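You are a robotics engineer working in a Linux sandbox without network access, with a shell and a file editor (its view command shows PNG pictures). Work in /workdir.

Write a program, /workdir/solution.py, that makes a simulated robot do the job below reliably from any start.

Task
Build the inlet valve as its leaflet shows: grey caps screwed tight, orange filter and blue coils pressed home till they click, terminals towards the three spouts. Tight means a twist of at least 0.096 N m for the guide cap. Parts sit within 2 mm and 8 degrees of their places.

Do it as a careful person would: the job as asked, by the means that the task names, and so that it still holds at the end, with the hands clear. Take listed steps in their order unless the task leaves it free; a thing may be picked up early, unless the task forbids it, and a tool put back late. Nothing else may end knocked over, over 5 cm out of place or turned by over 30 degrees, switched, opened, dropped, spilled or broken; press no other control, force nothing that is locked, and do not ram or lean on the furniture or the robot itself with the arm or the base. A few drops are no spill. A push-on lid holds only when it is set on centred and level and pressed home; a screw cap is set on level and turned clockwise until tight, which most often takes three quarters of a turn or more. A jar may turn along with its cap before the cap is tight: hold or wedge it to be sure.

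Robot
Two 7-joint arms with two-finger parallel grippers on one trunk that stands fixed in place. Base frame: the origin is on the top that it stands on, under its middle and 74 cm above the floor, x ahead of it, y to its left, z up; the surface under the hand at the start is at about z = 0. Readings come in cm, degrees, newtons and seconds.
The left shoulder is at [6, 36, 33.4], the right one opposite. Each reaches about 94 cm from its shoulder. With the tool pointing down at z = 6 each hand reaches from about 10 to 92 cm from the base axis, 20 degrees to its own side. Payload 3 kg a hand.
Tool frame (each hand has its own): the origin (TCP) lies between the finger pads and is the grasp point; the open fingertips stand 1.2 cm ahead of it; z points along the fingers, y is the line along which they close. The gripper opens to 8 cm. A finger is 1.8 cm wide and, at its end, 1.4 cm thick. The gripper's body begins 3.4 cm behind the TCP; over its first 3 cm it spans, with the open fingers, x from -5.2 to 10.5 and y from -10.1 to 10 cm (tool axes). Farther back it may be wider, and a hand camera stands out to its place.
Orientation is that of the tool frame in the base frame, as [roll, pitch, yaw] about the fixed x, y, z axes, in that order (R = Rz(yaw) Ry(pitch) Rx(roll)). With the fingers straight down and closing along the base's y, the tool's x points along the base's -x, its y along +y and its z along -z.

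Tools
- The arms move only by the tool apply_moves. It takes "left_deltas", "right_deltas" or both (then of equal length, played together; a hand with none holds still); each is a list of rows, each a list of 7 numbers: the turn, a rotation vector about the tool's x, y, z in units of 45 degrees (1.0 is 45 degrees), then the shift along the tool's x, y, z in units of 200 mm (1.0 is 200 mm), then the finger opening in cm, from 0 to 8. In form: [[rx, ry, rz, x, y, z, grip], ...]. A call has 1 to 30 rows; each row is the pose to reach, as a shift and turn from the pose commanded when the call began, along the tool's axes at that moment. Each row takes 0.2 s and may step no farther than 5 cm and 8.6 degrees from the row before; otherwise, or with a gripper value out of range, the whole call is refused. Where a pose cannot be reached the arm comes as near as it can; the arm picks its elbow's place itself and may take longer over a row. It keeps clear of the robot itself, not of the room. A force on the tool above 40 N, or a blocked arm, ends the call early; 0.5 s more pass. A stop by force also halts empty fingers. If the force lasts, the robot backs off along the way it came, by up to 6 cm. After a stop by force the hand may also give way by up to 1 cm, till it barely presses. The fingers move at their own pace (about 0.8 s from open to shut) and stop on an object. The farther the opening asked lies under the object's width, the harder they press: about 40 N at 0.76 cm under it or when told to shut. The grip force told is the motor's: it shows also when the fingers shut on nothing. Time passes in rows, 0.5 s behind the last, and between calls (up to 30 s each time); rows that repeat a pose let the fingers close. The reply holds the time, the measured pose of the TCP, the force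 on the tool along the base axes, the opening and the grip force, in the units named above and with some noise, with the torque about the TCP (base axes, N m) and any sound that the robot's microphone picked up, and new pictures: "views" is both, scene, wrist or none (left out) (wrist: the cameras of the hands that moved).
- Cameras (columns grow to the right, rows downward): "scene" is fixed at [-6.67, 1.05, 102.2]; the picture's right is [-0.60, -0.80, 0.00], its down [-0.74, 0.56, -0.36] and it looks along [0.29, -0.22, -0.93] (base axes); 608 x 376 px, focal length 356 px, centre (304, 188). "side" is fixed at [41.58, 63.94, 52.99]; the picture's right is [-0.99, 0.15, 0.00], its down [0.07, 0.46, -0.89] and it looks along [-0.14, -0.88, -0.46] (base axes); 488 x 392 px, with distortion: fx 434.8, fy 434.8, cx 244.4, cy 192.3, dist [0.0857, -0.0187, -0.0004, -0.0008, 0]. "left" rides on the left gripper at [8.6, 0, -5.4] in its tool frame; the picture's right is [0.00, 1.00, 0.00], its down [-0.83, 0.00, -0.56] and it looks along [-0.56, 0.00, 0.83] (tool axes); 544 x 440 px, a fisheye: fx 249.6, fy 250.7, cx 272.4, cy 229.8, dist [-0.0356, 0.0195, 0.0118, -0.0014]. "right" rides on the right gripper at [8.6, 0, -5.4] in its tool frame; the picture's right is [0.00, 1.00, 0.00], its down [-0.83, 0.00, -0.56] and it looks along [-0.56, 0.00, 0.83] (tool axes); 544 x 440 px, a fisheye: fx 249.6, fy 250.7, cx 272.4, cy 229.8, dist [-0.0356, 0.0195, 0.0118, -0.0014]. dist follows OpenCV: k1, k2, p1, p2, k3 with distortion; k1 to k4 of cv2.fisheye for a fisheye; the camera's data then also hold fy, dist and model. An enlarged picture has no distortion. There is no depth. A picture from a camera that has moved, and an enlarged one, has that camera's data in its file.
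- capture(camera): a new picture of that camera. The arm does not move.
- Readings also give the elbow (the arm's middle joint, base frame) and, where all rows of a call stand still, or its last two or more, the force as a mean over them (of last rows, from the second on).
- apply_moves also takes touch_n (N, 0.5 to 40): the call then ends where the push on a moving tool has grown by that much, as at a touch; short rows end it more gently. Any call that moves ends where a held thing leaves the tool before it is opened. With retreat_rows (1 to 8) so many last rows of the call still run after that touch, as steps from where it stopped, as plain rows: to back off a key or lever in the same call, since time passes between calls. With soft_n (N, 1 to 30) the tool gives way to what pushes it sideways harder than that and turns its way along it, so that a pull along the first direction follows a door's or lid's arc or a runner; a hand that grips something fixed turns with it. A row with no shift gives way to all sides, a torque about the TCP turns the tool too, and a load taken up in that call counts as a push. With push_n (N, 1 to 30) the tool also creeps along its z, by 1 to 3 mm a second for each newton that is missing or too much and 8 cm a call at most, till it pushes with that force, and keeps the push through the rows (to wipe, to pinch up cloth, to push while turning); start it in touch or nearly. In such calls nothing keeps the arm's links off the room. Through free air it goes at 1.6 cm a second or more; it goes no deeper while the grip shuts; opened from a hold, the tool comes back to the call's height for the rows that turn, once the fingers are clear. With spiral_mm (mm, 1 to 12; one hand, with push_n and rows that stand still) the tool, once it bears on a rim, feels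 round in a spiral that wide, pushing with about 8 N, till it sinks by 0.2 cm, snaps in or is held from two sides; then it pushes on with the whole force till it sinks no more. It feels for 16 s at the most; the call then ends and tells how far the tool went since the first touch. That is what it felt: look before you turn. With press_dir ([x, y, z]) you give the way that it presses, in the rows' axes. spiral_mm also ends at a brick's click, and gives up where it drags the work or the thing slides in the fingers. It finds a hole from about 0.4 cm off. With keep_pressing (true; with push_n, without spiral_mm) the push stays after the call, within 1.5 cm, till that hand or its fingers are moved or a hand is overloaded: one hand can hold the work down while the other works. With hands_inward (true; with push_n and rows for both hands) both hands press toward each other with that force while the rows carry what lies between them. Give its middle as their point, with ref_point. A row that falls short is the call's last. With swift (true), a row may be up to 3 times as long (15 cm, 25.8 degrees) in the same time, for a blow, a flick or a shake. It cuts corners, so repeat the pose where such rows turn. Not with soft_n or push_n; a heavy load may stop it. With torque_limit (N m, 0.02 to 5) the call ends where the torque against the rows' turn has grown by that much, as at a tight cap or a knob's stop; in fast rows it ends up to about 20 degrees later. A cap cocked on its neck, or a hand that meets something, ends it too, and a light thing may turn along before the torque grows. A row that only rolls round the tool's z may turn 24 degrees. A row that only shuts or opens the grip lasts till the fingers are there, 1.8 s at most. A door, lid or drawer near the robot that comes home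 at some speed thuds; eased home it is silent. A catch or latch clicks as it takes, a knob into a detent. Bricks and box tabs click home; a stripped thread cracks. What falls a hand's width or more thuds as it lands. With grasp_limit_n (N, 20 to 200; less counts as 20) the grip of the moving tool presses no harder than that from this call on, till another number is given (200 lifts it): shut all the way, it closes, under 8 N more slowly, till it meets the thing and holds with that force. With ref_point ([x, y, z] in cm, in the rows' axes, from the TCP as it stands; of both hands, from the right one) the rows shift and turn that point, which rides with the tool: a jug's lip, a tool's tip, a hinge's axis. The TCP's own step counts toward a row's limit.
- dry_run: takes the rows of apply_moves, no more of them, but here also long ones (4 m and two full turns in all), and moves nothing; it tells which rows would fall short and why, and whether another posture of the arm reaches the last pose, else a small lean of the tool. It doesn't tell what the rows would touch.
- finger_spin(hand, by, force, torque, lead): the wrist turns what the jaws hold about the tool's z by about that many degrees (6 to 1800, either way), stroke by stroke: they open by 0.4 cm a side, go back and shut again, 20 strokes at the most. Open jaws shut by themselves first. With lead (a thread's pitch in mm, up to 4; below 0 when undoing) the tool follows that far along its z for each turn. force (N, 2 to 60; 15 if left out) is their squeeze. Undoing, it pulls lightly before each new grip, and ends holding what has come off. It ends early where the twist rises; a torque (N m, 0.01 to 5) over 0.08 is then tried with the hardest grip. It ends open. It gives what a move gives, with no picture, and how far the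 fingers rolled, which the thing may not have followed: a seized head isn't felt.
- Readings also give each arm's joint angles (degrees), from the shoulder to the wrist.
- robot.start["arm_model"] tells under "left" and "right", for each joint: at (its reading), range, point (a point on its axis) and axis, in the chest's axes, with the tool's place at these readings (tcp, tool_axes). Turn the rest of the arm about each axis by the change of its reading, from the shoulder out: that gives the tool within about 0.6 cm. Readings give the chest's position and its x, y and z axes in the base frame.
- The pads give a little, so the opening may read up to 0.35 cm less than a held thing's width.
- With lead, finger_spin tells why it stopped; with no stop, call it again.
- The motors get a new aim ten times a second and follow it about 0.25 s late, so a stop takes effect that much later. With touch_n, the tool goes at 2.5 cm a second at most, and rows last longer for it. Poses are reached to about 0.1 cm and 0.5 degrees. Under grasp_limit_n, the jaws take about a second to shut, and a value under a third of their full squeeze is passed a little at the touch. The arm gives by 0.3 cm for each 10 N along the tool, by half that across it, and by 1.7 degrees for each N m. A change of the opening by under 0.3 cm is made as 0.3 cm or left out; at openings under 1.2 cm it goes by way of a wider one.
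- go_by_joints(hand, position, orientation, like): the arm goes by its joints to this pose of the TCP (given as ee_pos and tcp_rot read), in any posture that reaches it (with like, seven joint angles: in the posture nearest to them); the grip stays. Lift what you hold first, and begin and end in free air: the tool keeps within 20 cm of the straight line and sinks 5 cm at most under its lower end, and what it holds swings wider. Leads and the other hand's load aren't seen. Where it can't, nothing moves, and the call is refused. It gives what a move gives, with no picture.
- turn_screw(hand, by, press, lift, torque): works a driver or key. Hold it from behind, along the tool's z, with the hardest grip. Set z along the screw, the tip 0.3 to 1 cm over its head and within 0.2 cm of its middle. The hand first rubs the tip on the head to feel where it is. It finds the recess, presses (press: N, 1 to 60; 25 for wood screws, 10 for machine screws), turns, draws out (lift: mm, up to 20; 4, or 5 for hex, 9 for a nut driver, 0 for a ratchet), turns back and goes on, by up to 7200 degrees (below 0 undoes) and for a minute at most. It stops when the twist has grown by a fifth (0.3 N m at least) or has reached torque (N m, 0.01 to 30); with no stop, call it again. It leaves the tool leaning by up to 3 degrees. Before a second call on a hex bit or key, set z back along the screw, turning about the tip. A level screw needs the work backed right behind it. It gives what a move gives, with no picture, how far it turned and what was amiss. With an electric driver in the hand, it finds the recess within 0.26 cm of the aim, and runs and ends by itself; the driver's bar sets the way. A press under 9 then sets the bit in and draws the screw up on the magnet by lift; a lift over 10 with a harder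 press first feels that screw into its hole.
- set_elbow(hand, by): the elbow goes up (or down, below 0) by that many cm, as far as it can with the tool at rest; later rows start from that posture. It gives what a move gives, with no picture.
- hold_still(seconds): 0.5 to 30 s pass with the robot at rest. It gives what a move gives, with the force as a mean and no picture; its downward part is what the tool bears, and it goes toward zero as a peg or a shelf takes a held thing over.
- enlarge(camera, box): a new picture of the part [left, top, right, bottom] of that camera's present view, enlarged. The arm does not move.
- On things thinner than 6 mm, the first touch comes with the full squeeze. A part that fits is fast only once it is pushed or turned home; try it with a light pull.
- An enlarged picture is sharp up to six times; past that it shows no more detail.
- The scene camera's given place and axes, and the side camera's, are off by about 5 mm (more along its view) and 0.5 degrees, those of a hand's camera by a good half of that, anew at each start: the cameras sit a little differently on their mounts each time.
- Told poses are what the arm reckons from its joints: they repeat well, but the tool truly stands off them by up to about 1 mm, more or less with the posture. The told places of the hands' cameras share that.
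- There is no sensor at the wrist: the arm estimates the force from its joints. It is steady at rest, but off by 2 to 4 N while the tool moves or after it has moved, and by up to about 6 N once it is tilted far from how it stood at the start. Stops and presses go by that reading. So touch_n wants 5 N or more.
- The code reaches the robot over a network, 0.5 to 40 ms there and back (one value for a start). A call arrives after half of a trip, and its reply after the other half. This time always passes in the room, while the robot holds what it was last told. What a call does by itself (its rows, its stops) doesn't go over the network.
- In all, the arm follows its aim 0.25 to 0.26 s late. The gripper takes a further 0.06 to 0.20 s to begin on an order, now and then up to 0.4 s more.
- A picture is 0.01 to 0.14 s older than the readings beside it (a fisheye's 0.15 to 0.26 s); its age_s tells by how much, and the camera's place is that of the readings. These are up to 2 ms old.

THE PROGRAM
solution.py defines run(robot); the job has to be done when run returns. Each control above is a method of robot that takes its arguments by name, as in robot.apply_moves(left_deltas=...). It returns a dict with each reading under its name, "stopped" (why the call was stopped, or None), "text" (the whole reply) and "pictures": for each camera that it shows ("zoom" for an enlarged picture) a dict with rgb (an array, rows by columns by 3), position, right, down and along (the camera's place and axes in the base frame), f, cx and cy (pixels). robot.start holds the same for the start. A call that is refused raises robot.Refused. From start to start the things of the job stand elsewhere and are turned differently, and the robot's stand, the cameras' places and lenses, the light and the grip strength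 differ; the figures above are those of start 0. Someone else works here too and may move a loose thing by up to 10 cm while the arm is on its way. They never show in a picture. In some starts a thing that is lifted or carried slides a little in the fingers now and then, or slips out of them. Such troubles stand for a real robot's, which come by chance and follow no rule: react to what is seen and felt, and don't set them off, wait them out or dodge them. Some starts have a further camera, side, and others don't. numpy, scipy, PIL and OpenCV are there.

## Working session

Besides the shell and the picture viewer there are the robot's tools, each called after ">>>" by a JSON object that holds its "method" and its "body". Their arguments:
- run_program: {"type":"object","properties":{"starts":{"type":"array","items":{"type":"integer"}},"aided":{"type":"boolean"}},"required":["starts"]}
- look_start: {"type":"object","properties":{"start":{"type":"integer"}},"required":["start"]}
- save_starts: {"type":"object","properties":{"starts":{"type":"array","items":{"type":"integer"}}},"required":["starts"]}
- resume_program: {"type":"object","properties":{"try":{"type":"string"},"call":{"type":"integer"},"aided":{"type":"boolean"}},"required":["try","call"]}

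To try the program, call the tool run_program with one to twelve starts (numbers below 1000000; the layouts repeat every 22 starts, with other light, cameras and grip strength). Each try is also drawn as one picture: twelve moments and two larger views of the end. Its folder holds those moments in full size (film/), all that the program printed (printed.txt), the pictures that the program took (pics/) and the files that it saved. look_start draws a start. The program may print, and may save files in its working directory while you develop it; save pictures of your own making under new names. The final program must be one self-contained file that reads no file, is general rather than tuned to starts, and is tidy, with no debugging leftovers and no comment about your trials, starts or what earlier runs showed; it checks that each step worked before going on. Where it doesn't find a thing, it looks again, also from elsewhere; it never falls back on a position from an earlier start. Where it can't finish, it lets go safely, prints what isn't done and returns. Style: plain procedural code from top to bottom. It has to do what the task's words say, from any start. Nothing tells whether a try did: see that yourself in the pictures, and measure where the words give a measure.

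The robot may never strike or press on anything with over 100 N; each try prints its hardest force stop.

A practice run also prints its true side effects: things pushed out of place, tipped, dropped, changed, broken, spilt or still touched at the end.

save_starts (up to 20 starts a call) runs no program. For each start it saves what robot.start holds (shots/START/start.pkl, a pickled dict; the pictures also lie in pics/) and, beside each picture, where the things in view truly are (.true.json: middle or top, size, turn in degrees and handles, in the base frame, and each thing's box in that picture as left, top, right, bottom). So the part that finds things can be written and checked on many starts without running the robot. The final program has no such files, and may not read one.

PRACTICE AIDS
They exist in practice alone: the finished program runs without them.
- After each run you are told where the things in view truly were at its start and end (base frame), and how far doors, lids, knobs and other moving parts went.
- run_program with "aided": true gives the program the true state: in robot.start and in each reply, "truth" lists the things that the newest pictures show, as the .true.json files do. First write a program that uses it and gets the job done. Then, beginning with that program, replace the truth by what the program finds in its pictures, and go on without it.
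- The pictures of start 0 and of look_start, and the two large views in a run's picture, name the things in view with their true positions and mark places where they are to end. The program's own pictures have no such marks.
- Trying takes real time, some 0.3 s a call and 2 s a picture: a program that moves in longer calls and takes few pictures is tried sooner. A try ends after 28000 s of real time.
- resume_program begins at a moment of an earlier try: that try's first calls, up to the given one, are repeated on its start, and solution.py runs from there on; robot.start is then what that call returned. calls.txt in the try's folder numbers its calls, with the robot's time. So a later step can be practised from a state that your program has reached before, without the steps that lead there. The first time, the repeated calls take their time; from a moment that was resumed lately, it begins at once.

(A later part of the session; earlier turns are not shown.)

```bash
cd /workdir; cat src/g_work.py
```

```text
# ---------------------------------------------------------------- taking a part and setting it down

NEARBY = [(0, 0)] + [(0.3, yaw) for yaw in range(0, 360, 90)]


def look_at(hand, part):
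    """Finds a loose part again from close by; one that is gone is forgotten."""
    kind, place = part["kind"], middle(part)
    view = close_view(hand, place, RADII[kind] + 2)
    if part.get("propped"):
        score, part["pose"] = 1.0, best_fit(view, part, [turn(Z, yaw)[:3, 0] * far for far, yaw in NEARBY], ON_BENCH)[1]
    else:
        score, part["pose"] = search(view, kind, place, 1.5)
    share = fit([view], part, ON_BENCH if tilt_of(part) < 1 else (0.3, 0.3, 0.1, 4, 4, 8))
    if score < 0.5 or share < 0.4:
        forget(part)
        bench["last seen"] = place
        raise Trouble(f"a {kind} is no longer where it was")


def grips_part(hand, width):
    return 0.3 * width < now[hand + "_opening"] < width + 0.4 and now[hand + "_gripper_force"] > 1


def go_in(act):
    """Takes the hand along an act's way to the pose over its goal."""
    unfinished.append(act["goal"])
    travel(act["hand"], act["posture"])
    for frame in act["way"][1:-1]:
        move(act["hand"], frame)


def withdraw(hand, height, back=Z):
    """Takes the hand back and up to a height, gently at first."""
    move(hand, pose(2 * back) @ tool(hand), pace=1.0, touch_n=15)
    if tool(hand)[2, 3] < height - 0.5:
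        move(hand, pose(back * (height - tool(hand)[2, 3]) / back[2]) @ tool(hand))


def way_back(act):
    """The shift from an act's goal to the pose before it."""
    return act["way"][-2][:3, 3] - act["goal"][:3, 3]


def go_out(act):
    """Takes the hand back along the way by which it came."""
    withdraw(act["hand"], act["way"][-2][2, 3], unit(way_back(act)))
    for frame in act["way"][-3::-1]:
        move(act["hand"], frame)
    unfinished.pop()


def take(plan):
    """Goes to a part, looks at it and lifts it, unless it turns out to need another plan."""
    hand, part = plan["hand"], plan["part"]
    set_opening(hand, plan["opening"])
    go_in(plan)
    look_at(hand, part)
    grasp = grasp_of(part, plan["hold"], *plan["manner"])
    if (grasp is None or norm(spin_of(inv(plan["goal"]) @ grasp["goal"])) > 20
            or angle_between(grasp["inside"][:3, 2], plan["inside"][:3, 2]) > 20 or add_room(grasp) == np.inf):
        return
    goal = grasp["goal"]
    if grasp["opening"] != plan["opening"]:
        set_opening(hand, grasp["opening"])
    move(hand, pose(way_back(plan)) @ goal)
    lower(hand, pose(3 * unit(way_back(plan))) @ goal)
    lower(hand, goal)
    set_opening(hand, 0.0, grasp_limit_n=20 if part["kind"] == "diaphragm" else 200)
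    fits = plan["fits"] and grasp["fits"]
    if not fits and grasp["width"] + 0.3 < now[hand + "_opening"] < grasp["askew"] + 0.2:
        grasp.update(width=now[hand + "_opening"], inside=inv(goal) @ part["pose"])
    if not grips_part(hand, grasp["width"]):
        set_opening(hand, grasp["opening"])
        raise Trouble(f"the fingers did not close on the {part['kind']}")
    missed = (inv(tool(hand)) @ goal)[:3, 3] * (1, 0, 1)
    held.update(hand=hand, kind=part["kind"], width=grasp["width"], inside=pose(missed) @ grasp["inside"],
                fits=fits, misses=0, moves=part.get("moves", 0) + 1)
    forget(part)
    go_out(plan)
    look_at_held()


def check_grip():
    hand, kind = held["hand"], held["kind"]
    if not grips_part(hand, held["width"]):
        bench["last seen"] = tool(hand)[:3, 3]
        held.clear()
        raise Trouble(f"the {kind} has left the fingers")


def look_at_held():
    """Sees whether the part is still in the fingers, and whether it has slid in them."""
    let_settle()
    check_grip()
    hand, kind = held["hand"], held["kind"]
    frame = tool(hand)
    squashed = frame @ np.diag([1, now[hand + "_opening"] / held["width"] if kind == "diaphragm" else 1, 1, 1])
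    part = dict(kind=kind, pose=squashed @ held["inside"])
    view = close_view(hand, middle(part), RADII[kind] + 0.8)
    across = unit(np.cross(frame[:3, 1], middle(part) - camera_of(view)[:3, 3]))
    share, seen = best_fit(view, part, [across * slide for slide in (0, 0.25, -0.25, 0.5, -0.5)],
                           (0.12, 0.03, 0.12, 0.5, 3, 0.5), axes=frame[:3, :3])
    seen = inv(squashed) @ seen
    slide = (carry(seen, MIDDLES[kind]) - carry(held["inside"], MIDDLES[kind])) * (1, 0, 1)
    swivel = spin_of(seen @ inv(held["inside"]))[1]
    if share > 0.4 and (abs(dot(frame[:3, :3] @ slide, across)) > 0.13 or abs(swivel) > 3):
        centre = pose(carry(held["inside"], MIDDLES[kind]))
        held["inside"] = pose(slide) @ centre @ turn(Y, swivel) @ inv(centre) @ held["inside"]


def ease_off(hand):
    """Takes back most of the push with which the hand bears on something; a pull would undo a catch."""
    push = now[hand + "_force"][2]
    if push > 10:
        back = steps_between(tool(hand), raised(tool(hand), 0.03 * (push - 7)), 0.3, 8)
        command("apply_moves", **rows_for(hand, back))


def let_go():
    """Opens the fingers, and returns the part's kind and pose."""
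    hand = held["hand"]
    part = dict(kind=held["kind"], pose=tool(hand) @ held["inside"])
    ease_off(hand)
    set_opening(hand, held["width"] + RELEASE)
    held.clear()
    return part


def set_down():
    """Stands the held part on a free spot of the bench."""
    act = plan_put_down()
    if act is None:
        raise Trouble(f"there is no room to set the {held['kind']} down")
    hand, goal = act["hand"], act["goal"]
    go_in(act)
    lower(hand, raised(goal, 2))
    look_at_held()
    glide(hand, raised(goal, -min(0.3, lowest_point(goal, held["width"]) - 0.05)), pace=0.15, touch_n=6)
    check_grip()
    width, moves = held["width"], held["moves"]
    part = let_go()
    things.append(dict(settled(part["kind"], part["pose"]), moves=moves))
    set_opening(hand, min(8.0, max(width + 2, 2 * HALVES[part["kind"]][1] + 1)))
    move(hand, tool(hand) @ pose(-2 * Z), pace=1.0)
    go_out(act)


# ---------------------------------------------------------------- fitting a part

TWIST = 0.15  # in N m, at which a cap is taken to be tight; 0.096 is asked for
PITCH = 2  # of a cap's thread, in mm
LEAST_TURN, MOST_TURN = 270, 1080  # that a cap takes till it is tight


def check_fitted(hand, part):
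    """Looks whether a fitted part is in the pose that it should have; one that has snapped in is surely there."""
    kind, home, centre = part["kind"], part["pose"], middle(part)
    view = close_view(hand, centre, RADII[kind] + 1)
    share = fit([view], part, (0.08, 0.08, 0.3, 4, 4, 4), widths=(0.25, 0.15, 0.1, 0.06, 0.04, 0.03))
    off, sight = middle(part) - centre, unit(centre - camera_of(view)[:3, 3])
    if share < (0.55 if kind == "diaphragm" else 0.4) and not FITS[kind]["push"]:
        forget(part)
        raise Trouble(f"a {kind} is not at its place")
    if share > 0.55 and (norm(off - 0.6 * dot(off, sight) * sight) > 0.3 or norm(spin_of(inv(home) @ part["pose"])) > 7):
        del part["place"]
        raise Trouble(f"a {kind} does not sit right")
    part["pose"] = home


def seen_shift(hand, place):
    """How far from its reckoned position a place of the valve is seen to be; what belongs under it is checked."""
    kind, x, y = place
    under = part_at(({"plunger": "diaphragm", "cap": "plunger", "coil": "cap"}.get(kind), x, y))
    if kind in ("plunger", "cap") and not part_at(place):
        check_fitted(hand, under)
    guide = under if kind in ("plunger", "coil") else all_of("valve")[0]
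    reckoned, target = guide["pose"], home_of(place)[:3, 3]
    share = fit([close_view(hand, target, 2.8)], guide, (0.15, 0.15, 0.05, 0.1, 0.1, 0.1))
    shift, guide["pose"] = carry(guide["pose"] @ inv(reckoned), target) - target, reckoned
    if share < 0.3:
        raise Trouble(f"the place for the {kind} does not look as it should")
    return pose(shift)


def snapped():
    """Whether a catch was heard to take, and not to let go again."""
    sounds = " ".join(heard)
    return max(sounds.rfind("snap"), sounds.rfind("click")) > sounds.rfind("pop")


def press_home(hand, goal, kind):
    """Lowers the held part till it touches, feels for the hole if it is on the rim, pushes, and tells if it is in."""
    entry, rest, push = (FITS[kind][name] for name in ("entry", "rest", "push"))

    def left():
        return tool(hand)[2, 3] - goal[2, 3] - rest

    lower(hand, raised(goal, entry + 0.6))
    heard.clear()
    glide(hand, raised(goal, -0.3), pace=0.12, touch_n=6)
    check_grip()
    for width in (3, 5):
        if left() > 0.22 and not snapped():
            stand(hand, 3, push_n=10, spiral_mm=width)
    if left() > 0.22 or not push:
        return left() <= 0.22
    for force in (push, 30):
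        if not snapped():
            stand(hand, 8, push_n=force)
    return snapped()


def stroke(hand, cap, way, start):
    """Gives a cap a part of a turn, clockwise if way is 1, and tells whether its twist has stopped the fingers."""
    reply = command("finger_spin", hand=hand, by=way * STROKE, force=60, torque=TWIST, lead=way * PITCH)
    cap["turned"] += way * abs(reply["fingers rolled"])
    stopped, posture = reply["stopped"] or "", joints_of(hand)
    set_opening(hand, max(now[hand + "_opening"], 1.8))
    move(hand, start)
    if "passed its limit" in stopped or "blocked" in stopped:
        refused[hand].append(posture)
        raise Trouble("the arm can't turn the cap in this posture")
    return "torque" in stopped or "too hard" in stopped


def tighten(hand, cap):
    """Turns a cap till it is tight, or till the arm needs another posture. One that jams at once is undone."""
    start = tool(hand)
    while not cap["tight"] and cap["turned"] < MOST_TURN:
        cap["tight"] = stroke(hand, cap, 1, start)
        joints = joints_of(hand)
        if leeway(joints) < 5 or not glided(hand, joints[None], start, start @ turn(Z, STROKE + 20))[1][0]:
            break
    if cap["tight"] and cap["turned"] < LEAST_TURN:
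        for _ in range(LEAST_TURN // STROKE + 1):
            stroke(hand, cap, -1, start)
        del cap["place"]
        raise Trouble("the cap jams on its thread")
    if not cap["tight"] and cap["turned"] >= MOST_TURN:
        del cap["place"]
        raise Trouble("the cap turns and does not get tight")


def return_to(cap):
    """Takes the fingers to a cap that is on its thread but not tight, and goes on turning it."""
    hand, grip = usable[0], grasp_of(cap, 0, 0)
    act = plan_fitting(hand, grip, cap["place"], [thing for thing in things if thing is not cap])
    if act is None:
        raise Trouble("there is no way to get at a cap")
    set_opening(hand, grip["width"] + 1.4)
    travel(hand, act["posture"])
    goal = seen_shift(hand, cap["place"]) @ act["goal"]
    move(hand, act["way"][1])
    lower(hand, raised(goal, 3))
    lower(hand, raised(goal, 0.2))
    tighten(hand, cap)
    withdraw(hand, act["way"][1][2, 3])


def insert(place):
    """Fits the held part at its place."""
    hand, kind = held["hand"], held["kind"]
    act = plan_fitting(hand, held, place, things)
    if act is None or held["misses"] > 1:
        held["fits"] = False
        return
    travel(hand, act["posture"])
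    home, over = seen_shift(hand, place) @ act["home"], act["way"][1]
    move(hand, over)
    held["misses"] += 1
    lower(hand, raised(home @ inv(held["inside"]), FITS[kind]["entry"] + 1.2))
    look_at_held()
    if not press_home(hand, home @ inv(held["inside"]), kind):
        raise Trouble(f"the {kind} does not go in")
    if not FITS[kind]["push"]:
        check_grip()
    let_go()
    part = dict(kind=kind, pose=home, propped=True, place=place, turned=0, tight=kind != "cap")
    things.append(part)
    if kind == "cap":
        tighten(hand, part)
    withdraw(hand, over[2, 3])
    if FITS[kind]["push"] and not snapped():
        del part["place"]
        raise Trouble(f"the {kind} has come loose again")
    if kind != "cap":
        check_fitted(hand, part)
    part["pose"] = home_of(place) @ turn(Z, spin_of(inv(home_of(place)) @ home)[2])


# ---------------------------------------------------------------- the job

MOST_STEPS, MOST_TROUBLES, MOST_SECONDS = 150, 25, 5000


def endangered_parts():
    """The parts that the growing valve would put out of reach."""
    parts = [part for kind in FITS for part in loose(kind) if not part.get("safe")]
    for part in parts:
        part["safe"] = bool(when_due(part["kind"], plan_fetch, [part]))
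    return [part for part in parts if not part["safe"]]


def plan_to_free(parts):
    """A grasp of one of these parts to set it out anew, or else of a part that is in the way of one."""
    around = [part for kind in FITS for part in loose(kind) if any(0 < norm(middle(part) - middle(one)) < 12 for one in parts)]
    return plan_fetch(parts) or plan_fetch(parts, stretched=True) or plan_fetch(around)


def next_step(place):
    """Does the next thing that is needed to fill a place."""
    slack_caps = [cap for cap in all_of("cap") if "place" in cap and not cap["tight"]]
    if slack_caps:
        return_to(slack_caps[0])
        return
    if held:
        if held["fits"] and held["kind"] == place[0]:
            insert(place)
        else:
            set_down()
        return
    for kind in FITS:
        if len(all_of(kind)) < COUNTS[kind] and (kind not in given_up or kind == place[0] and not loose(kind)):
            look_for(kind)
    due = [part for part in loose(place[0]) if middle(part)[2] > 3.5] or loose(place[0])
    plan = place == PLACES[0] and plan_to_free(endangered_parts()) or plan_direct(due, place) or plan_to_free(due)
    if plan is None:
        for part in due:
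            forget(part)
        raise Trouble(f"there is no way to take a {place[0]}")
    take(plan)


def recover():
    """After a trouble: notes a part that has left the fingers, lets go of one that is fast, and lifts the hands."""
    command("hold_still", seconds=1)
    if held and not grips_part(held["hand"], held["width"]):
        bench["last seen"] = tool(held["hand"])[:3, 3]
        held.clear()
    for hand in HANDS:
        for _ in range(2):
            if tool(hand)[2, 3] < HOVERS[-1] - 1:
                stopped = glide(hand, raised(tool(hand), HOVERS[-1] - tool(hand)[2, 3]), pace=1.0, touch_n=15)["stopped"]
                if stopped and held.get("hand") == hand:
                    part = let_go()
                    things.append(dict(part, propped=True))


def worked(step, *arguments):
    """Does a step and tells whether it went without trouble."""
    try:
        step(*arguments)
    except Trouble as trouble:
        print(trouble)
        attempted(recover)
        return False
    return True


def build():
    """Fills one place after another."""
    troubles = 0
    for _ in range(MOST_STEPS):
        if next_place() and troubles < MOST_TROUBLES and now["time_s"] < MOST_SECONDS:
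            troubles += not worked(next_step, next_place())


def leave_here():
    """Lowers the held part till it rests on whatever is under it, and lets go."""
    hand = held["hand"]
    glide(hand, raised(tool(hand), 0.2 - lowest_point(tool(hand), held["width"])), pace=1.0, touch_n=6)
    let_go()
    withdraw(hand, HOVER)


def clear_hands():
    """Puts down what is still held and parks the arms."""
    for step in (set_down, set_down, leave_here):
        if held:
            worked(step)
    for hand in usable:
        attempted(swing, hand, PARKED)


def run(given_robot):
    global robot
    robot = given_robot
    now.update(robot.start, settled=True)
    for hand in HANDS:
        asked[hand], mount[hand] = 8.0, np.eye(4)
        lenses[hand] = view_of(robot.start["pictures"][hand], hand)
    for hand in HANDS:
        attempted(rise, hand, 38)
    if worked(take_stock) and worked(choose_builder):
        build()
    clear_hands()
    missing = [place[0] for place in PLACES if not part_at(place)]
    missing += ["tightening a cap" for cap in all_of("cap") if "place" in cap and not cap["tight"]]
    print("Not done: " + ", ".join(missing) if missing else "The valve is built.")
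```

```bash
cd /workdir; cat src/c_camera.py src/d_vision.py
```

```text
# ---------------------------------------------------------------- cameras

def view_of(picture, hand):
    """A hand camera's picture with the pose at which the camera is told to be."""
    told = pose(picture["position"], np.column_stack([picture[axis] for axis in ("right", "down", "along")]))
    return dict(picture, hand=hand, told=told, tool=tool(hand), opening=now[hand + "_opening"])


def camera_of(view):
    return view["told"] @ mount[view["hand"]]


def pixels(view, points, camera=None):
    """Where points of the base frame show in a picture."""
    camera = camera_of(view) if camera is None else camera
    local = (points - camera[:3, 3]) @ camera[:3, :3]
    if view.get("model") == "fisheye":
        angle = np.minimum(np.arctan2(np.hypot(local[..., :1], local[..., 1:2]), local[..., 2:]), 1.5)
        flat = unit(local[..., :2]) * angle * np.polyval([*view["dist"][::-1], 1], angle ** 2)
    else:
        flat = local[..., :2] / np.maximum(local[..., 2:], 0.1)
    return flat * (view["f"], view.get("fy", view["f"])) + (view["cx"], view["cy"])


def sample(image, places):
    """The image's values at a grid of pixel places, zero outside of it."""
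    if not places.size:
        return np.zeros(places.shape[:2] + image.shape[2:])
    return cv2.remap(image, places.astype(np.float32), None, cv2.INTER_LINEAR)


def let_settle():
    """Waits till a picture shows the arm at rest."""
    if not now["settled"]:
        command("hold_still", seconds=0.5)


def wide_view(hand):
    let_settle()
    view = view_of(command("capture", camera=hand)["pictures"][hand], hand)
    if hand not in bench_tint:
        learn_bench_tint(view)
    return view


def close_view(hand, point, radius):
    """An enlarged picture of what lies within a radius of a point."""
    let_settle()
    lens = lenses[hand]
    camera = tool(hand) @ inv(lens["tool"]) @ lens["told"] @ mount[hand]
    half = lens["f"] * np.arctan(radius / norm(point - camera[:3, 3]))
    size = np.array(lens["rgb"].shape[1::-1]) - 1.0
    centre = np.clip(pixels(lens, point, camera), half, size - half)
    return view_of(command("enlarge", camera=hand, box=[*map(float, centre - half), *map(float, centre + half)])
                   ["pictures"]["zoom"], hand)


# ---------------------------------------------------------------- colours and edges

def tints(view):
    """For each pixel its brightness, how green and how warm it is, all as logarithms."""
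    red, green, blue = np.moveaxis(np.log(cv2.GaussianBlur(view["rgb"].astype(np.float32), (0, 0), 1.2) + 4), -1, 0)
    return green, green - (red + blue) / 2, (red - blue) / 2


def learn_bench_tint(view):
    """Takes the green of the bench from a wide view, with the grey gripper at its lower edge for comparison."""
    bright, green, warm = tints(view)
    rows, columns = bright.shape
    gripper = np.s_[rows - 25:rows - 5, columns // 2 - 50:columns // 2 + 50]
    chosen = (green > np.median(green[gripper]) + 0.05) & (np.abs(warm - np.median(warm[gripper])) < 0.2) & (bright > 3.4)
    bench_tint[view["hand"]] = np.median(green[chosen]), np.median(warm[chosen])


def above(values, limit, softness):
    return 0.5 + 0.5 * np.tanh((values - limit) / softness)


def colour_map(view, colour):
    """How much each pixel looks like a colour; PLAIN is anything but the bench."""
    if "colours" not in view:
        bright, green, warm = tints(view)
        warm = warm - bench_tint[view["hand"]][1]
        green = green - bench_tint[view["hand"]][0] - 0.1 * warm
        blue, reddish = above(-warm, 0.17, 0.05), above(warm, 0.26, 0.04)
        pale = (1 - blue) * (1 - reddish)
        top = pale * above(-np.abs(green - 0.02), -0.07, 0.02) * above(bright, 3.0, 0.2)
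        share = cv2.blur(top, (91, 91)) + 1e-3
        bright = bright - (cv2.blur(top * bright, (91, 91)) + 1e-3 * np.median(bright)) / share
        orange = reddish * above(-green, 0.14, 0.05)
        light = above(bright, 0.4, 0.15)
        maps = [1 - top, (pale - top) * (1 - light), (1 - top) * above(-bright, 0.35, 0.2),
                (pale - top) * above(bright, 0.15, 0.15), orange, blue, reddish - orange, top]
        view["colours"] = [(255 * layer).astype(np.uint8) for layer in maps]
    return view["colours"][colour] / np.float32(255)


def painted_over(mask, view, covered, line):
    """A picture's mask, set wherever it shows these things and in a line of some width around each."""
    for thing in covered:
        hull = cv2.convexHull(pixels(view, carry(thing["pose"], HULLS[thing["kind"]])).round().astype(np.int32))
        cv2.fillConvexPoly(mask, hull, 1)
        cv2.polylines(mask, [hull], True, 1, line)
    return mask


def changes_in(view, earlier):
    """A picture in which the fixtures and foreign things of an earlier one from the same place count as bench."""
    camera, (rows, columns) = camera_of(view), np.indices(view["rgb"].shape[:2])
    rays = np.dstack([columns - view["cx"], rows - view["cy"], np.full(rows.shape, view["f"])]) @ camera[:3, :3].T
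    places = pixels(earlier, camera[:3, 3] - rays * camera[2, 3] / rays[..., 2:])
    free = painted_over((colour_map(earlier, BENCH) > 0.5).astype(np.uint8), earlier, bench["laid out"], 15)
    before, free = sample(earlier["rgb"], places), sample(cv2.erode(free, np.ones((7, 7))), places) > 0
    covered, near = cv2.erode(before.max(-1), np.ones((7, 7))) > 0, np.ones((3, 3))
    new, old = (np.log(cv2.GaussianBlur(rgb.astype(np.float32), (0, 0), 1) + 12) for rgb in (view["rgb"], before))
    new -= cv2.medianBlur(np.clip(128 + 100 * (new - old) * covered[..., None], 0, 255).astype(np.uint8), 101) / 100 - 1.28
    change = covered * above(norm(new - np.clip(new, cv2.erode(old, near), cv2.dilate(old, near)), axis=-1), 0.18, 0.08)
    maps = [change * np.maximum(colour_map(view, colour), 0.3) for colour in range(BENCH)] + [1 - change]
    return dict(view, colours=[(255 * np.where(free, colour_map(view, colour), layer)).astype(np.uint8)
                               for colour, layer in enumerate(maps)])


def slopes(view, scale, blur):
    """The picture's gradients across and down, for brightness and tint."""
    small = cv2.resize(view["rgb"].astype(np.float32), None, fx=scale, fy=scale, interpolation=cv2.INTER_AREA)
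    logs = np.log(cv2.GaussianBlur(small, (0, 0), blur) + 12)
    mean = logs.mean(-1, keepdims=True)
    mixed = mean + 2.5 * (logs - mean)
    return cv2.Sobel(mixed, -1, 1, 0, scale=1 / 8), cv2.Sobel(mixed, -1, 0, 1, scale=1 / 8)


def edge_maps(view, scale):
    """How plainly an edge passes near each pixel, for eight directions."""
    across, down = slopes(view, scale, 0.6)
    xx, xy, yy = dot(across, across), dot(across, down), dot(down, down)
    total = xx + yy + 2 * np.median(xx + yy) + 0.04 ** 2
    maps = [np.maximum((xx - yy) * np.cos(a) + 2 * xy * np.sin(a), 0) / total for a in np.arange(8) * np.pi / 4]
    return np.stack([cv2.GaussianBlur(layer.astype(np.float32) ** 2, (0, 0), 0.7) for layer in maps])


# ---------------------------------------------------------------- what a thing looks like

def hidden(points, eye, solids):
    """Which points the solids hide from the eye."""
    ways, gone = unit(eye - points), np.full(len(points), 0.04)
    covered, open_rays = np.zeros(len(points), bool), np.arange(len(points))
    for least_step in np.linspace(0.04, 0.35, 36):
        if not len(open_rays):
            break
        gaps = distances(solids, points[open_rays] + gone[open_rays, None] * ways[open_rays]).min(-1)
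        covered[open_rays] = gaps < -0.012
        gone[open_rays] += np.maximum(gaps, least_step)
        open_rays = open_rays[(gaps >= -0.012) & (gone[open_rays] < 12)]
    return covered


def outline(kind, eye, spacing):
    """The points and directions of the edges that are seen of a thing from a place in its own frame."""
    solids = SHAPES[kind][SHAPES[kind][:, 8] != ROUGH]
    rows = [edges_of(solids, spacing)]
    for x, y, hx, hy, radius, _, foot, top, _ in solids:
        away = np.hypot(eye[0] - x, eye[1] - y)
        if 0 < radius < away:
            for a in np.arctan2(eye[1] - y, eye[0] - x) + np.array([-1, 1]) * np.arccos(radius / away):
                c, s = np.cos(a), np.sin(a)
                rows.append([(x + radius * c + hx * np.sign(c), y + radius * s + hy * np.sign(s), z, 0, 0, 1)
                             for z in spread(foot, top, spacing)])
    rows = np.vstack(rows)
    rows = rows[np.abs(dot(rows[:, 3:], unit(eye - rows[:, :3]))) < 0.93]
    rows = rows[~hidden(rows[:, :3], eye, SHAPES[kind])]
    return rows[:, :3], rows[:, 3:]


@lru_cache(maxsize=1000)
def template(kind, eye):
    """A thing as seen from a place: its outline, and points of its faces and around it with their colours."""
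    eye, size = np.array(eye), RADII[kind]
    toward = unit(MIDDLES[kind] - eye)
    side = unit(np.cross(toward, (0.3, 0.5, 0.81)))
    grid = np.linspace(-1.3 * size, 1.3 * size, 22)
    plane = (MIDDLES[kind] + grid[:, None, None] * side + grid[:, None] * np.cross(toward, side)).reshape(-1, 3)
    ways = unit(plane - eye)
    points, nearest = plane - 1.3 * size * ways, np.full(len(plane), np.inf)
    for _ in range(20):
        gaps = distances(SHAPES[kind], points)
        nearest = np.minimum(nearest, gaps.min(1))
        points = points + ways * np.clip(gaps.min(1), 0, size)[:, None]
    face, ring = nearest < 0.03, (nearest > 0.08 * size) & (nearest < 0.3 * size)
    colours = np.concatenate([SHAPES[kind][gaps.argmin(1)[face], 8] % ROUGH, np.full(ring.sum(), BENCH)])
    weights = np.concatenate([np.full(face.sum(), 0.35 / face.sum()), np.full(ring.sum(), 0.25 / ring.sum())])
    return *outline(kind, eye, 0.12 * np.sqrt(size) + 0.02 * size), np.vstack([points[face], plane[ring]]), colours, weights


def attitudes_of(*rests):
    """For each tilt about y, roll about the thing's axis, range of yaw and handicap: the attitudes."""
    return [(turn(Z, yaw) @ turn(Y, tilt) @ turn(Z, roll), handicap)
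            for tilt, roll, yaws, handicap in rests for yaw in range(0, yaws, 10)]


RESTS = {"filter": attitudes_of((0, 0, 180, 0), (109, 0, 360, 0.05), (127, 90, 360, 0.05),
                                *[(79, roll, 360, 0.05) for roll in (0, 45, 90, 135)]),
         "diaphragm": attitudes_of((0, 0, 1, 0), (121, 0, 360, 0.05), (180, 0, 1, 0.05)),
         "plunger": attitudes_of((0, 0, 1, 0.05), (90, 0, 360, 0.05)),
         "cap": attitudes_of((0, 0, 1, 0), (110.5, 0, 360, 0), (95, 0, 360, 0.02)),
         "coil": attitudes_of((0, 0, 360, 0), (90, 90, 360, 0.05), (90, -90, 360, 0.05), (90, 180, 360, 0.05)),
         "rack": [(turn(Z, yaw), 0) for yaw in range(-90, 90, 5)],
         "valve": [(turn(Z, yaw), 0) for yaw in range(0, 360, 4)]}
PROPPED = attitudes_of(*[(tilt, 0, 360, 0.08) for tilt in (20, 40, 60, 75, 105, 135, 155)], (180, 0, 360, 0.08))


def normals_of(view, points, ways):
    """Where edge points show in a picture, and the directions across the edge there."""
    places = pixels(view, points)
    along = unit(pixels(view, points + 0.01 * ways) - places)
    return places, np.column_stack([along[:, 1], -along[:, 0]])


def matches(view, kind, place, radius, attitudes):
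    """For each attitude the score and pose of the best match for a thing on the bench near a place, the best first."""
    eye = camera_of(view)[:3, 3]
    place = np.array([place[0], place[1], HALVES[kind].min()])
    rate = (pixels(view, place + np.array([X, Y])) - pixels(view, place)).T
    zoom = np.sqrt(abs(np.linalg.det(rate)))
    scale = min(1.0, round(16 / np.sqrt(RADII[kind]) / zoom, 1) or 0.1)
    half = int(radius * zoom * scale) + 1
    colours = [cv2.resize(colour_map(view, colour), None, fx=scale, fy=scale, interpolation=cv2.INTER_AREA)
               for colour in range(ROUGH)]
    padded = np.pad(np.vstack([colours, edge_maps(view, scale)]), [(0, 0)] + [(2 * half + 1, 2 * half + 1)] * 2)
    windows = np.lib.stride_tricks.sliding_window_view(padded, (2 * half + 1, 2 * half + 1), axis=(1, 2))
    results = []
    for attitude, handicap in attitudes:
        frame = resting(kind, attitude, place)
        towards = unit(carry(inv(frame), eye) - MIDDLES[kind])
        seen_from = MIDDLES[kind] + unit(np.round(towards * min(7, 14 / RADII[kind]))) * 2 ** (round(2 * np.log2(norm(eye - place))) / 2)
        points, ways, faces, colours, weights = template(kind, tuple(seen_from))
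        places, normals = normals_of(view, carry(frame, points), ways @ frame[:3, :3].T)
        layers = np.concatenate([8 + np.round(np.arctan2(normals[:, 1], normals[:, 0]) * 8 / np.pi) % 8, colours])
        places = (np.vstack([places, pixels(view, carry(frame, faces))]) + 0.5) * scale + half + 1
        u, v = np.clip(places, 0, np.array(windows.shape[2:0:-1]) - 1).astype(int).T
        weights = np.concatenate([np.full(len(points), 0.6 / len(points)), weights]).astype(np.float32)
        scores = np.tensordot(weights, windows[layers.astype(int), v, u], 1) - handicap
        shift = (np.array(np.unravel_index(scores.argmax(), scores.shape))[::-1] - half) / scale
        results.append((scores.max(), pose((*np.linalg.solve(rate, shift), 0)) @ frame))
    return sorted(results, key=lambda result: -result[0])


def search(view, kind, place, radius):
    """The score and pose of the best match for a thing that rests on the bench within a radius of a place."""
    return matches(view, kind, place, radius, RESTS[kind])[0]


# ---------------------------------------------------------------- fitting a thing to its edges

def edge_offsets(view, places, normals, width):
    """How far along each normal the likeliest edge lies, and how much it is trusted."""
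    offsets = np.linspace(-2.5, 2.5, 41) * width
    along = np.column_stack([-normals[:, 1], normals[:, 0]])
    probes = places[:, None] + offsets[:, None] * normals[:, None]
    found = sum(sample(view["slopes"], probes + step * along[:, None]) for step in (-2, 0, 2)) / 3
    across, down = found[..., :3], found[..., 3:]
    strength = norm(across * normals[:, None, :1] + down * normals[:, None, 1:], axis=-1)
    aslant = norm(across * along[:, None, :1] + down * along[:, None, 1:], axis=-1)
    before, here, after = strength[:, :-2], strength[:, 1:-1], strength[:, 2:]
    plain = (here > before) & (here >= after) & (here > 2 * aslant[:, 1:-1]) & (here > view["grain"])
    appeal = plain * np.sqrt(here) * np.exp(-0.5 * (offsets[1:-1] / width) ** 2)
    chosen = np.arange(len(places)), appeal.argmax(1)
    peak = 0.5 * (before - after)[chosen] / np.minimum((before - 2 * here + after)[chosen], -1e-9)
    trust = plain[chosen] * np.minimum(1, here[chosen] / (5 * view["grain"]))
    return offsets[1:-1][chosen[1]] + np.clip(peak, -1, 1) * width / 8, trust


def seen_edges(view, thing):
    """The edges of a thing that a picture shows, with the gripper and the things around it in the way."""
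    eye, kind = camera_of(view)[:3, 3], thing["kind"]
    points, ways = outline(kind, carry(inv(thing["pose"]), eye), 0.07 * np.sqrt(RADII[kind]))
    placed = carry(thing["pose"], points)
    places = pixels(view, placed)
    shown = ((places > 3) & (places < np.array(view["rgb"].shape[1::-1]) - 4)).all(1)
    covers = [(hand_solids(view["opening"])[:7], view["tool"])] + [
        (SHAPES[near["kind"]], near["pose"]) for near in things
        if near is not thing and norm(middle(near) - middle(thing)) < RADII[kind] + RADII[near["kind"]] + 2]
    for solids, frame in covers:
        shown[shown] = ~hidden(carry(inv(frame), placed[shown]), carry(inv(frame), eye), solids)
    return points[shown], ways[shown]


def small_change(values):
    return pose(values[:3]) @ turn(values[3:], 1)


def fit(views, thing, leeways, widths=(0.2, 0.12, 0.07, 0.04, 0.03), axes=np.eye(3), camera_leeways=(0,) * 6):
    """Moves a thing's pose onto its edges in the pictures and tells what share of them is then met.

    The leeways are how far it is likely to be off in shift and turn along the given axes. With camera
    leeways the mount of the camera is fitted too.
    """
    hand, pivot = views[0]["hand"], pose(middle(thing), axes)
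    local, first_mount = inv(pivot) @ thing["pose"], mount[hand]
    sizes = np.array([*leeways, *camera_leeways], float)
    steps = 0.01 * np.diag(sizes)[sizes > 0]
    values = np.zeros(len(sizes))
    views = [dict(view, slopes=np.dstack(slopes(view, 1, 1.2))) for view in views]
    views = [dict(view, grain=2 * np.median(norm(view["slopes"], axis=-1)) + 0.004) for view in views]

    def placed(trial):
        return pivot @ small_change(trial[:6]) @ local, first_mount @ small_change(trial[6:])

    for number, width in enumerate(widths):
        if number % 3 == 0:
            edges = [seen_edges(view, thing) for view in views]
        for _ in range(3):
            trials = [placed(values + step) for step in steps]
            rates, misses, trusts = [], [], []
            for view, (points, ways) in zip(views, edges):
                zoom = view["f"] / norm(pivot[:3, 3] - view["told"][:3, 3])
                band = max(width * zoom, 1.2)
                places, normals = normals_of(view, carry(thing["pose"], points), ways @ thing["pose"][:3, :3].T)
                offsets, trust = edge_offsets(view, places, normals, band)
                rates.append(np.transpose([dot(pixels(view, carry(frame, points), view["told"] @ lens) - places, normals)
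                                           for frame, lens in trials]) / (0.01 * band))
                misses.append(offsets / band)
                trusts.append(trust)
            rates, misses, trusts = map(np.concatenate, (rates, misses, trusts))
            weighted = rates.T * 0.3 * trusts / (1 + (misses / 0.7) ** 2)
            values = values + 100 * steps.T @ np.linalg.solve(weighted @ rates + np.eye(len(steps)),
                                                              weighted @ misses - values[sizes > 0] / sizes[sizes > 0])
            thing["pose"], mount[hand] = placed(values)
    return np.sum((trusts > 0) & (np.abs(misses) < 1.3)) / (len(misses) + 5)


def best_fit(view, thing, shifts, leeways, **options):
    """The share and the pose of the best of the fits that begin with the thing shifted so; the first is favoured."""
    first, results = thing["pose"], []
    for shift in shifts:
        thing["pose"] = pose(shift) @ first
        results.append((fit([view], thing, leeways, **options), thing["pose"]))
    thing["pose"] = first
    return max(results, key=lambda result: result[0] - 0.1 * norm(result[1][:3, 3] - first[:3, 3]))
```

```bash
cd /workdir; cat src/e_survey.py src/f_seek.py
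```

```text
# ---------------------------------------------------------------- taking stock of the bench

COUNTS = {"valve": 1, "rack": 1, "coil": 3, "filter": 1, "cap": 3, "diaphragm": 3, "plunger": 3}
CLUES = {"valve": LIGHT, "rack": WOOD, "coil": BLUE, "filter": ORANGE, "cap": GREY, "diaphragm": GREY, "plunger": PLAIN}
RACK_HOLES = ((-4.2, 0, 0.3), (0, 0, 0.3), (4.2, 0, 0.3))
GOOD_MATCH = 0.6
ON_BENCH = (0.5, 0.5, 0.01, 0.1, 0.1, 8)
POSTS = ((34, 10), (29, -14), (34, -38), (29, -62))
OTHER_POSTS = ((24, -50), (40, -26), (24, -2), (38, 22))
OUTLOOKS = ((54, -48, 0), (54, -18, 0), (54, 12, 0), (34, 30, 90))  # x, y and yaw of a tool that looks back aslant


def all_of(kind):
    return [thing for thing in things if thing["kind"] == kind]


def forget(thing):
    things[:] = [known for known in things if known is not thing]


def map_grid(step, height=0.0):
    xs, ys = (np.arange(0, count, step) for count in MAP_CELLS[:2])
    return MAP_CORNER + np.stack(np.meshgrid(xs, ys, [height], indexing="ij"), -1)[:, :, 0]


def likely_places(view, kind):
    """The places where a picture shows a blob of the thing's colour and size with some bench around it."""
    grid, size = map_grid(0.4, HALVES[kind].min()), RADII[kind] / 0.4
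    places = pixels(view, grid)
    clue, top = (sample(colour_map(view, colour), places) for colour in (CLUES[kind], BENCH))
    blob = cv2.GaussianBlur(clue, (0, 0), size / 4) - cv2.GaussianBlur(clue, (0, 0), size)
    peaks = (blob == ndimage.maximum_filter(blob, int(size) + 1)) & (blob > 0.2)
    return grid[peaks & (cv2.GaussianBlur(top, (0, 0), 1.3 * size) > 0.15)]


def likely_matches(kind, views):
    """The score, pose and picture of each match for a thing that is not known yet, the best first."""
    found = [(*search(view, kind, place, 0.5 * RADII[kind] + 0.3), view)
             for view in views for place in likely_places(view, kind)
             if not any(norm(middle(thing) - place) < HALVES[thing["kind"]].min() + 0.6 for thing in things
                        if thing["kind"] not in ("valve", "rack"))]
    return sorted(found, key=lambda match: -match[0])


def find(kind, views):
    """Adds the best matches in these pictures to the things known, as many as are missing."""
    for score, frame, view in likely_matches(kind, views) if len(all_of(kind)) < COUNTS[kind] else []:
        thing = dict(kind=kind, pose=frame)
        if score > GOOD_MATCH and len(all_of(kind)) < COUNTS[kind] and not any(
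                norm(middle(thing) - middle(known)) < 1.5 for known in things):
            fit([view], thing, ON_BENCH, widths=(0.3, 0.2, 0.1))
            things.append(thing)


def clear_map():
    """Begins the map anew: whatever has not been seen is taken to be in the way."""
    bench["heights"] = np.where(distances(SHAPES["stand"], map_grid(1)).min(-1) < 6, 0, TALLEST)
    bench["bare"] = np.zeros(MAP_CELLS[:2], bool)


def draw_map(views):
    """Carves the room above the bench by the rays that reach it, and sets the walls where the bench ends."""
    grid, heights = map_grid(1), bench["heights"]
    for view in views:
        bare = cv2.morphologyEx((colour_map(view, BENCH) > 0.7).astype(np.uint8), cv2.MORPH_OPEN, np.ones((3, 3)))
        _, labels, stats, _ = cv2.connectedComponentsWithStats(bare, connectivity=4)
        bare = bare * (stats[:, cv2.CC_STAT_AREA] > 600)[labels]
        bench["bare"] |= sample(cv2.erode(bare, np.ones((3, 3))), pixels(view, grid)) > 0
        passed = cv2.erode(cv2.dilate(painted_over(bare, view, things, 9), np.ones((5, 5))), np.ones((9, 9)))
        for height in range(TALLEST):
            heights[(sample(passed, pixels(view, grid + height * Z)) > 0) & (heights > height)] = height
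    bench["distance"] = ndimage.distance_transform_edt(heights[..., None] <= np.arange(MAP_CELLS[2])) - 0.5
    arms = np.vstack([balls_at(hand, posture)[0] for hand in HANDS for posture in (joints_of(hand), PARKED)])
    bench["side wall"] = grid[0, bench["bare"].sum(0) > 10, 1].min(initial=arms[:, 1].min() - 5)
    bench["far wall"] = grid[bench["bare"].sum(1) > 10, 0, 0].max(initial=arms[:, 0].max() + 8)


def attempted(step, *arguments):
    """The result of a step, which is tried again after a trouble; None if it keeps failing."""
    for _ in range(3):
        try:
            return step(*arguments)
        except Trouble as trouble:
            print(trouble)
    return None


def look_from(frames):
    """Takes a hand to one of these poses, the earlier the better, and maps what it sees; None if it can't."""
    post = cheapest([dict(cost=number // 2, hand=hand, way=[frame])
                     for hand in usable or HANDS for number, frame in enumerate(frames)],
                    lambda act: add_way(act, [(0, act["way"])]))
    if post is None:
        return None
    travel(post["hand"], post["posture"])
    bench["views"].append(wide_view(post["hand"]))
    draw_map(bench["views"][-1:])
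    return post["hand"]


def scan(posts):
    """Looks straight down at the bench from over these places, and returns the enlarged pictures."""
    attitudes = [pointing_down(yaw, -CAMERA_SLANT) for yaw in (0, 180, 90, 270)]
    views = []
    for x, y in posts:
        if y > bench["side wall"] - 6:
            y = max(y, bench["side wall"] + 17)
            hand = attempted(look_from, [pose((x, y, 42) - carry(attitude, CAMERA)) @ attitude for attitude in attitudes])
            if hand:
                views += [dict(close_view(hand, aim, 16), aim=aim, posture=joints_of(hand))
                          for aim in np.array([(x - 12, y, 0.0), (x + 12, y, 0.0)])]
    return views


def calibrate(hand):
    """Finds how a camera sits on its hand by turning the wrist over the valve, or else over the rack."""
    options = [dict(cost=(HOVER - height) / 4 + 6 * (thing["kind"] == "rack"), hand=hand, thing=thing,
                    way=[pose(thing["pose"][:3, 3] + height * Z) @ pointing_down(yaw) @ pose(-back * X) for back in (0, 7, 0)])
               for thing in all_of("valve") + all_of("rack") for height in HOVERS for yaw in range(0, 360, 30)]
    post = cheapest(options, lambda act: add_way(act, [(0, act["way"])]))
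    if post is None:
        return False
    thing, views = post["thing"], []
    rolls = sorted((-165, -45, 75), key=lambda roll: -abs(roll - post["posture"][6]))
    for roll in rolls:
        travel(hand, np.append(post["posture"][:6], roll))
        if hand not in bench_tint:
            wide_view(hand)
        views.append(close_view(hand, middle(thing), 8.5))
    travel(hand, post["posture"])
    move(hand, post["way"][1])
    views.append(close_view(hand, middle(thing), 8.5))
    return fit(views, thing, (0.7, 0.7, 0.02, 0.1, 0.1, 2), widths=(0.7, 0.5, 0.3, 0.2, 0.12, 0.07, 0.04, 0.03),
               camera_leeways=(0.3,) * 6) > 0.4


def take_stock():
    """Finds the valve, the rack and the parts, maps what else is there, and calibrates the cameras."""
    bench["views"], bench["survey"] = [], []
    views = bench["survey"]
    clear_map()
    draw_map([])
    for posts in (POSTS, OTHER_POSTS):
        if not (all_of("valve") and all_of("rack")):
            views += scan(posts)
            find("valve", bench["views"])
            find("rack", bench["views"])
    if not (all_of("valve") and all_of("rack")):
        raise Trouble("the valve or the plungers' rack is not to be seen")
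    draw_map(bench["views"])
    for x, y, yaw in OUTLOOKS:
        y = max(y, bench["side wall"] + 15)
        attempted(look_from, [pose((x - back, y, 40)) @ pointing_down(yaw) for back in (0, 2, 4, 6, 8)])
    usable.extend([hand for hand in sorted(HANDS, key=change_cost) if attempted(calibrate, hand)])
    rack = all_of("rack")[0]
    fit([min(views, key=lambda view: norm(pixels(view, middle(rack)) - view["rgb"].shape[0] / 2))], rack, ON_BENCH,
        widths=(0.5, 0.3, 0.2, 0.1))
    things.extend(dict(kind="plunger", pose=rack["pose"] @ pose(hole), propped=True) for hole in RACK_HOLES)
    for kind in COUNTS:
        find(kind, views)
    bench["laid out"] = [dict(thing) for thing in things[2:] if not thing.get("propped")]
    clear_map()
    draw_map(bench["views"])


# ---------------------------------------------------------------- looking for a part that has fallen or been moved

FAINT_MATCH = 0.55
LEAST_SHARE, SURE_SHARE = 0.45, 0.58
BASELINES = [[(3, 0, 0), (-8, 0, 0)]] + [[(ahead, -4.5, 0), (ahead, 4.5, 0)] for ahead in (-2, 4, -8)]


def empty_holes(kind):
    """The poses of a part in the free places of the valve and of the rack."""
    holes = [home_of(place) for place in PLACES if place[0] == kind]
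    holes += [all_of("rack")[0]["pose"] @ pose(hole) for hole in RACK_HOLES if kind == "plunger"]
    return [hole for hole in holes if not any(norm(part["pose"][:3, 3] - hole[:3, 3]) < 1.5 for part in all_of(kind))]


def gap_to_things(kind, frame):
    return min(gap_between(SHAPES[kind], HULLS[kind], frame, thing) for thing in things)


def poses_like(view, kind, frame):
    """The poses that a match may stand for: in several attitudes, on the bench or on something nearer to the camera."""
    place, unlike = carry(frame, MIDDLES[kind]), [frame]
    for _, match in matches(view, kind, place, 0.8, RESTS[kind] + PROPPED):
        if len(unlike) < 7 and all(angle_between(match[:3, 2], known[:3, 2]) > 25 for known in unlike):
            unlike.append(match)
    sight = unit(camera_of(view)[:3, 3] - place)
    lifted = [pose(far * sight) @ match for match in unlike for far in np.arange(0.8, 10, 0.8)]
    return unlike + [match for match in lifted if gap_to_things(kind, match) < 0.3]


def look_again(survey):
    """Takes pictures of the survey once more, and returns what has changed in them."""
    hand = survey[0]["hand"]
    set_opening(hand, 8.0)
    travel(hand, survey[0]["posture"])
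    return [changes_in(close_view(hand, earlier["aim"], 16), earlier) for earlier in survey]


def suspected_poses(kind):
    """For one place after another, the likeliest first: the poses that a missing part may have there, and how
    well it matches a change on the bench."""
    last = bench.pop("last seen", middle(all_of("valve")[0]))[:2]
    holes = sorted(empty_holes(kind), key=lambda hole: norm(hole[:2, 3] - last))
    while holes and norm(holes[0][:2, 3] - last) < 3:
        yield [holes.pop(0)], 0
    pairs = sorted(zip(bench["survey"][::2], bench["survey"][1::2]), key=lambda pair: norm(pair[0]["told"][:2, 3] - last))
    visited = []
    for pair, post in [(pair, None) for pair in pairs] + [(None, post) for post in [last, *OTHER_POSTS]]:
        views = (attempted(look_again, pair) or []) if pair else scan([post])
        limit = len(visited) + 3
        for score, frame, view in likely_matches(kind, views):
            place = carry(frame, MIDDLES[kind])
            if (score > (FAINT_MATCH if pair else GOOD_MATCH + 0.1) and len(visited) < limit
                    and all(norm(place - known) > 1.2 for known in visited)):
                visited.append(place)
                yield poses_like(view, kind, frame), score if pair else 0
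        while holes and pair is pairs[-1]:
            yield [holes.pop(0)], 0


def two_views(place, radius):
    """Two pictures of a place from close by, taken some way apart."""
    options = [dict(cost=abs(height - HOVER) / 3 + (hand != usable[0]) + number, hand=hand,
                    way=[pose((*place[:2], height)) @ pointing_down(yaw) @ pose(shift) for shift in shifts])
               for hand in usable for height in (*HOVERS, 20) for yaw in range(0, 360, 45)
               for number, shifts in enumerate(BASELINES)]
    post = cheapest(options, lambda act: add_way(act, [(0, act["way"])]))
    if post is None:
        return None
    set_opening(post["hand"], 8.0)
    travel(post["hand"], post["posture"])
    first = close_view(post["hand"], place, radius)
    move(post["hand"], post["way"][1])
    return [first, close_view(post["hand"], place, radius)]


def examine(kind, frames):
    """Fits a part from each of these poses to two close pictures, and returns the best with its share of edges met."""
    parts = [dict(kind=kind, pose=frame) for frame in frames]
    views = attempted(two_views, np.mean([middle(part) for part in parts], axis=0), RADII[kind] + 2)
    if views is None:
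        return None
    for part in parts:
        part["share"] = fit(views, part, (0.4, 0.4, 0.4, 12, 12, 12), widths=(0.35, 0.25, 0.18, 0.12, 0.07, 0.04, 0.03))
        part["merit"] = part["share"] * len(seen_edges(views[0], part)[0]) ** 0.3
    part = max(parts, key=lambda part: part["merit"])
    if tilt_of(part) < 5:
        centre = pose(middle(part))
        part["pose"] = centre @ turn_onto(part["pose"][:3, 2], Z) @ inv(centre) @ part["pose"]
    if gap_to_things(kind, part["pose"]) < 0.2 or carry(part["pose"], HULLS[kind])[:, 2].min() > 0.4:
        return dict(part, propped=True)
    return dict(part, pose=resting(kind, pose(axes=part["pose"][:3, :3]), middle(part)))


def look_for(kind):
    """Looks for a missing part: in the holes that it was over, wherever the bench has changed, then from elsewhere."""
    best = dict(share=LEAST_SHARE)
    for frames, match in suspected_poses(kind):
        part = examine(kind, frames) or dict(kind=kind, pose=frames[0], share=match - 0.15)
        if part["share"] > (best["share"] if match else SURE_SHARE) and all(
                norm(middle(part) - middle(known)) > 0.6 for known in all_of(kind)):
            best = part
        if best["share"] > SURE_SHARE:
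            break
    if "pose" not in best:
        given_up.add(kind)
        raise Trouble(f"a {kind} is nowhere to be seen")
    things.append(best)
    draw_map(bench["views"])
```

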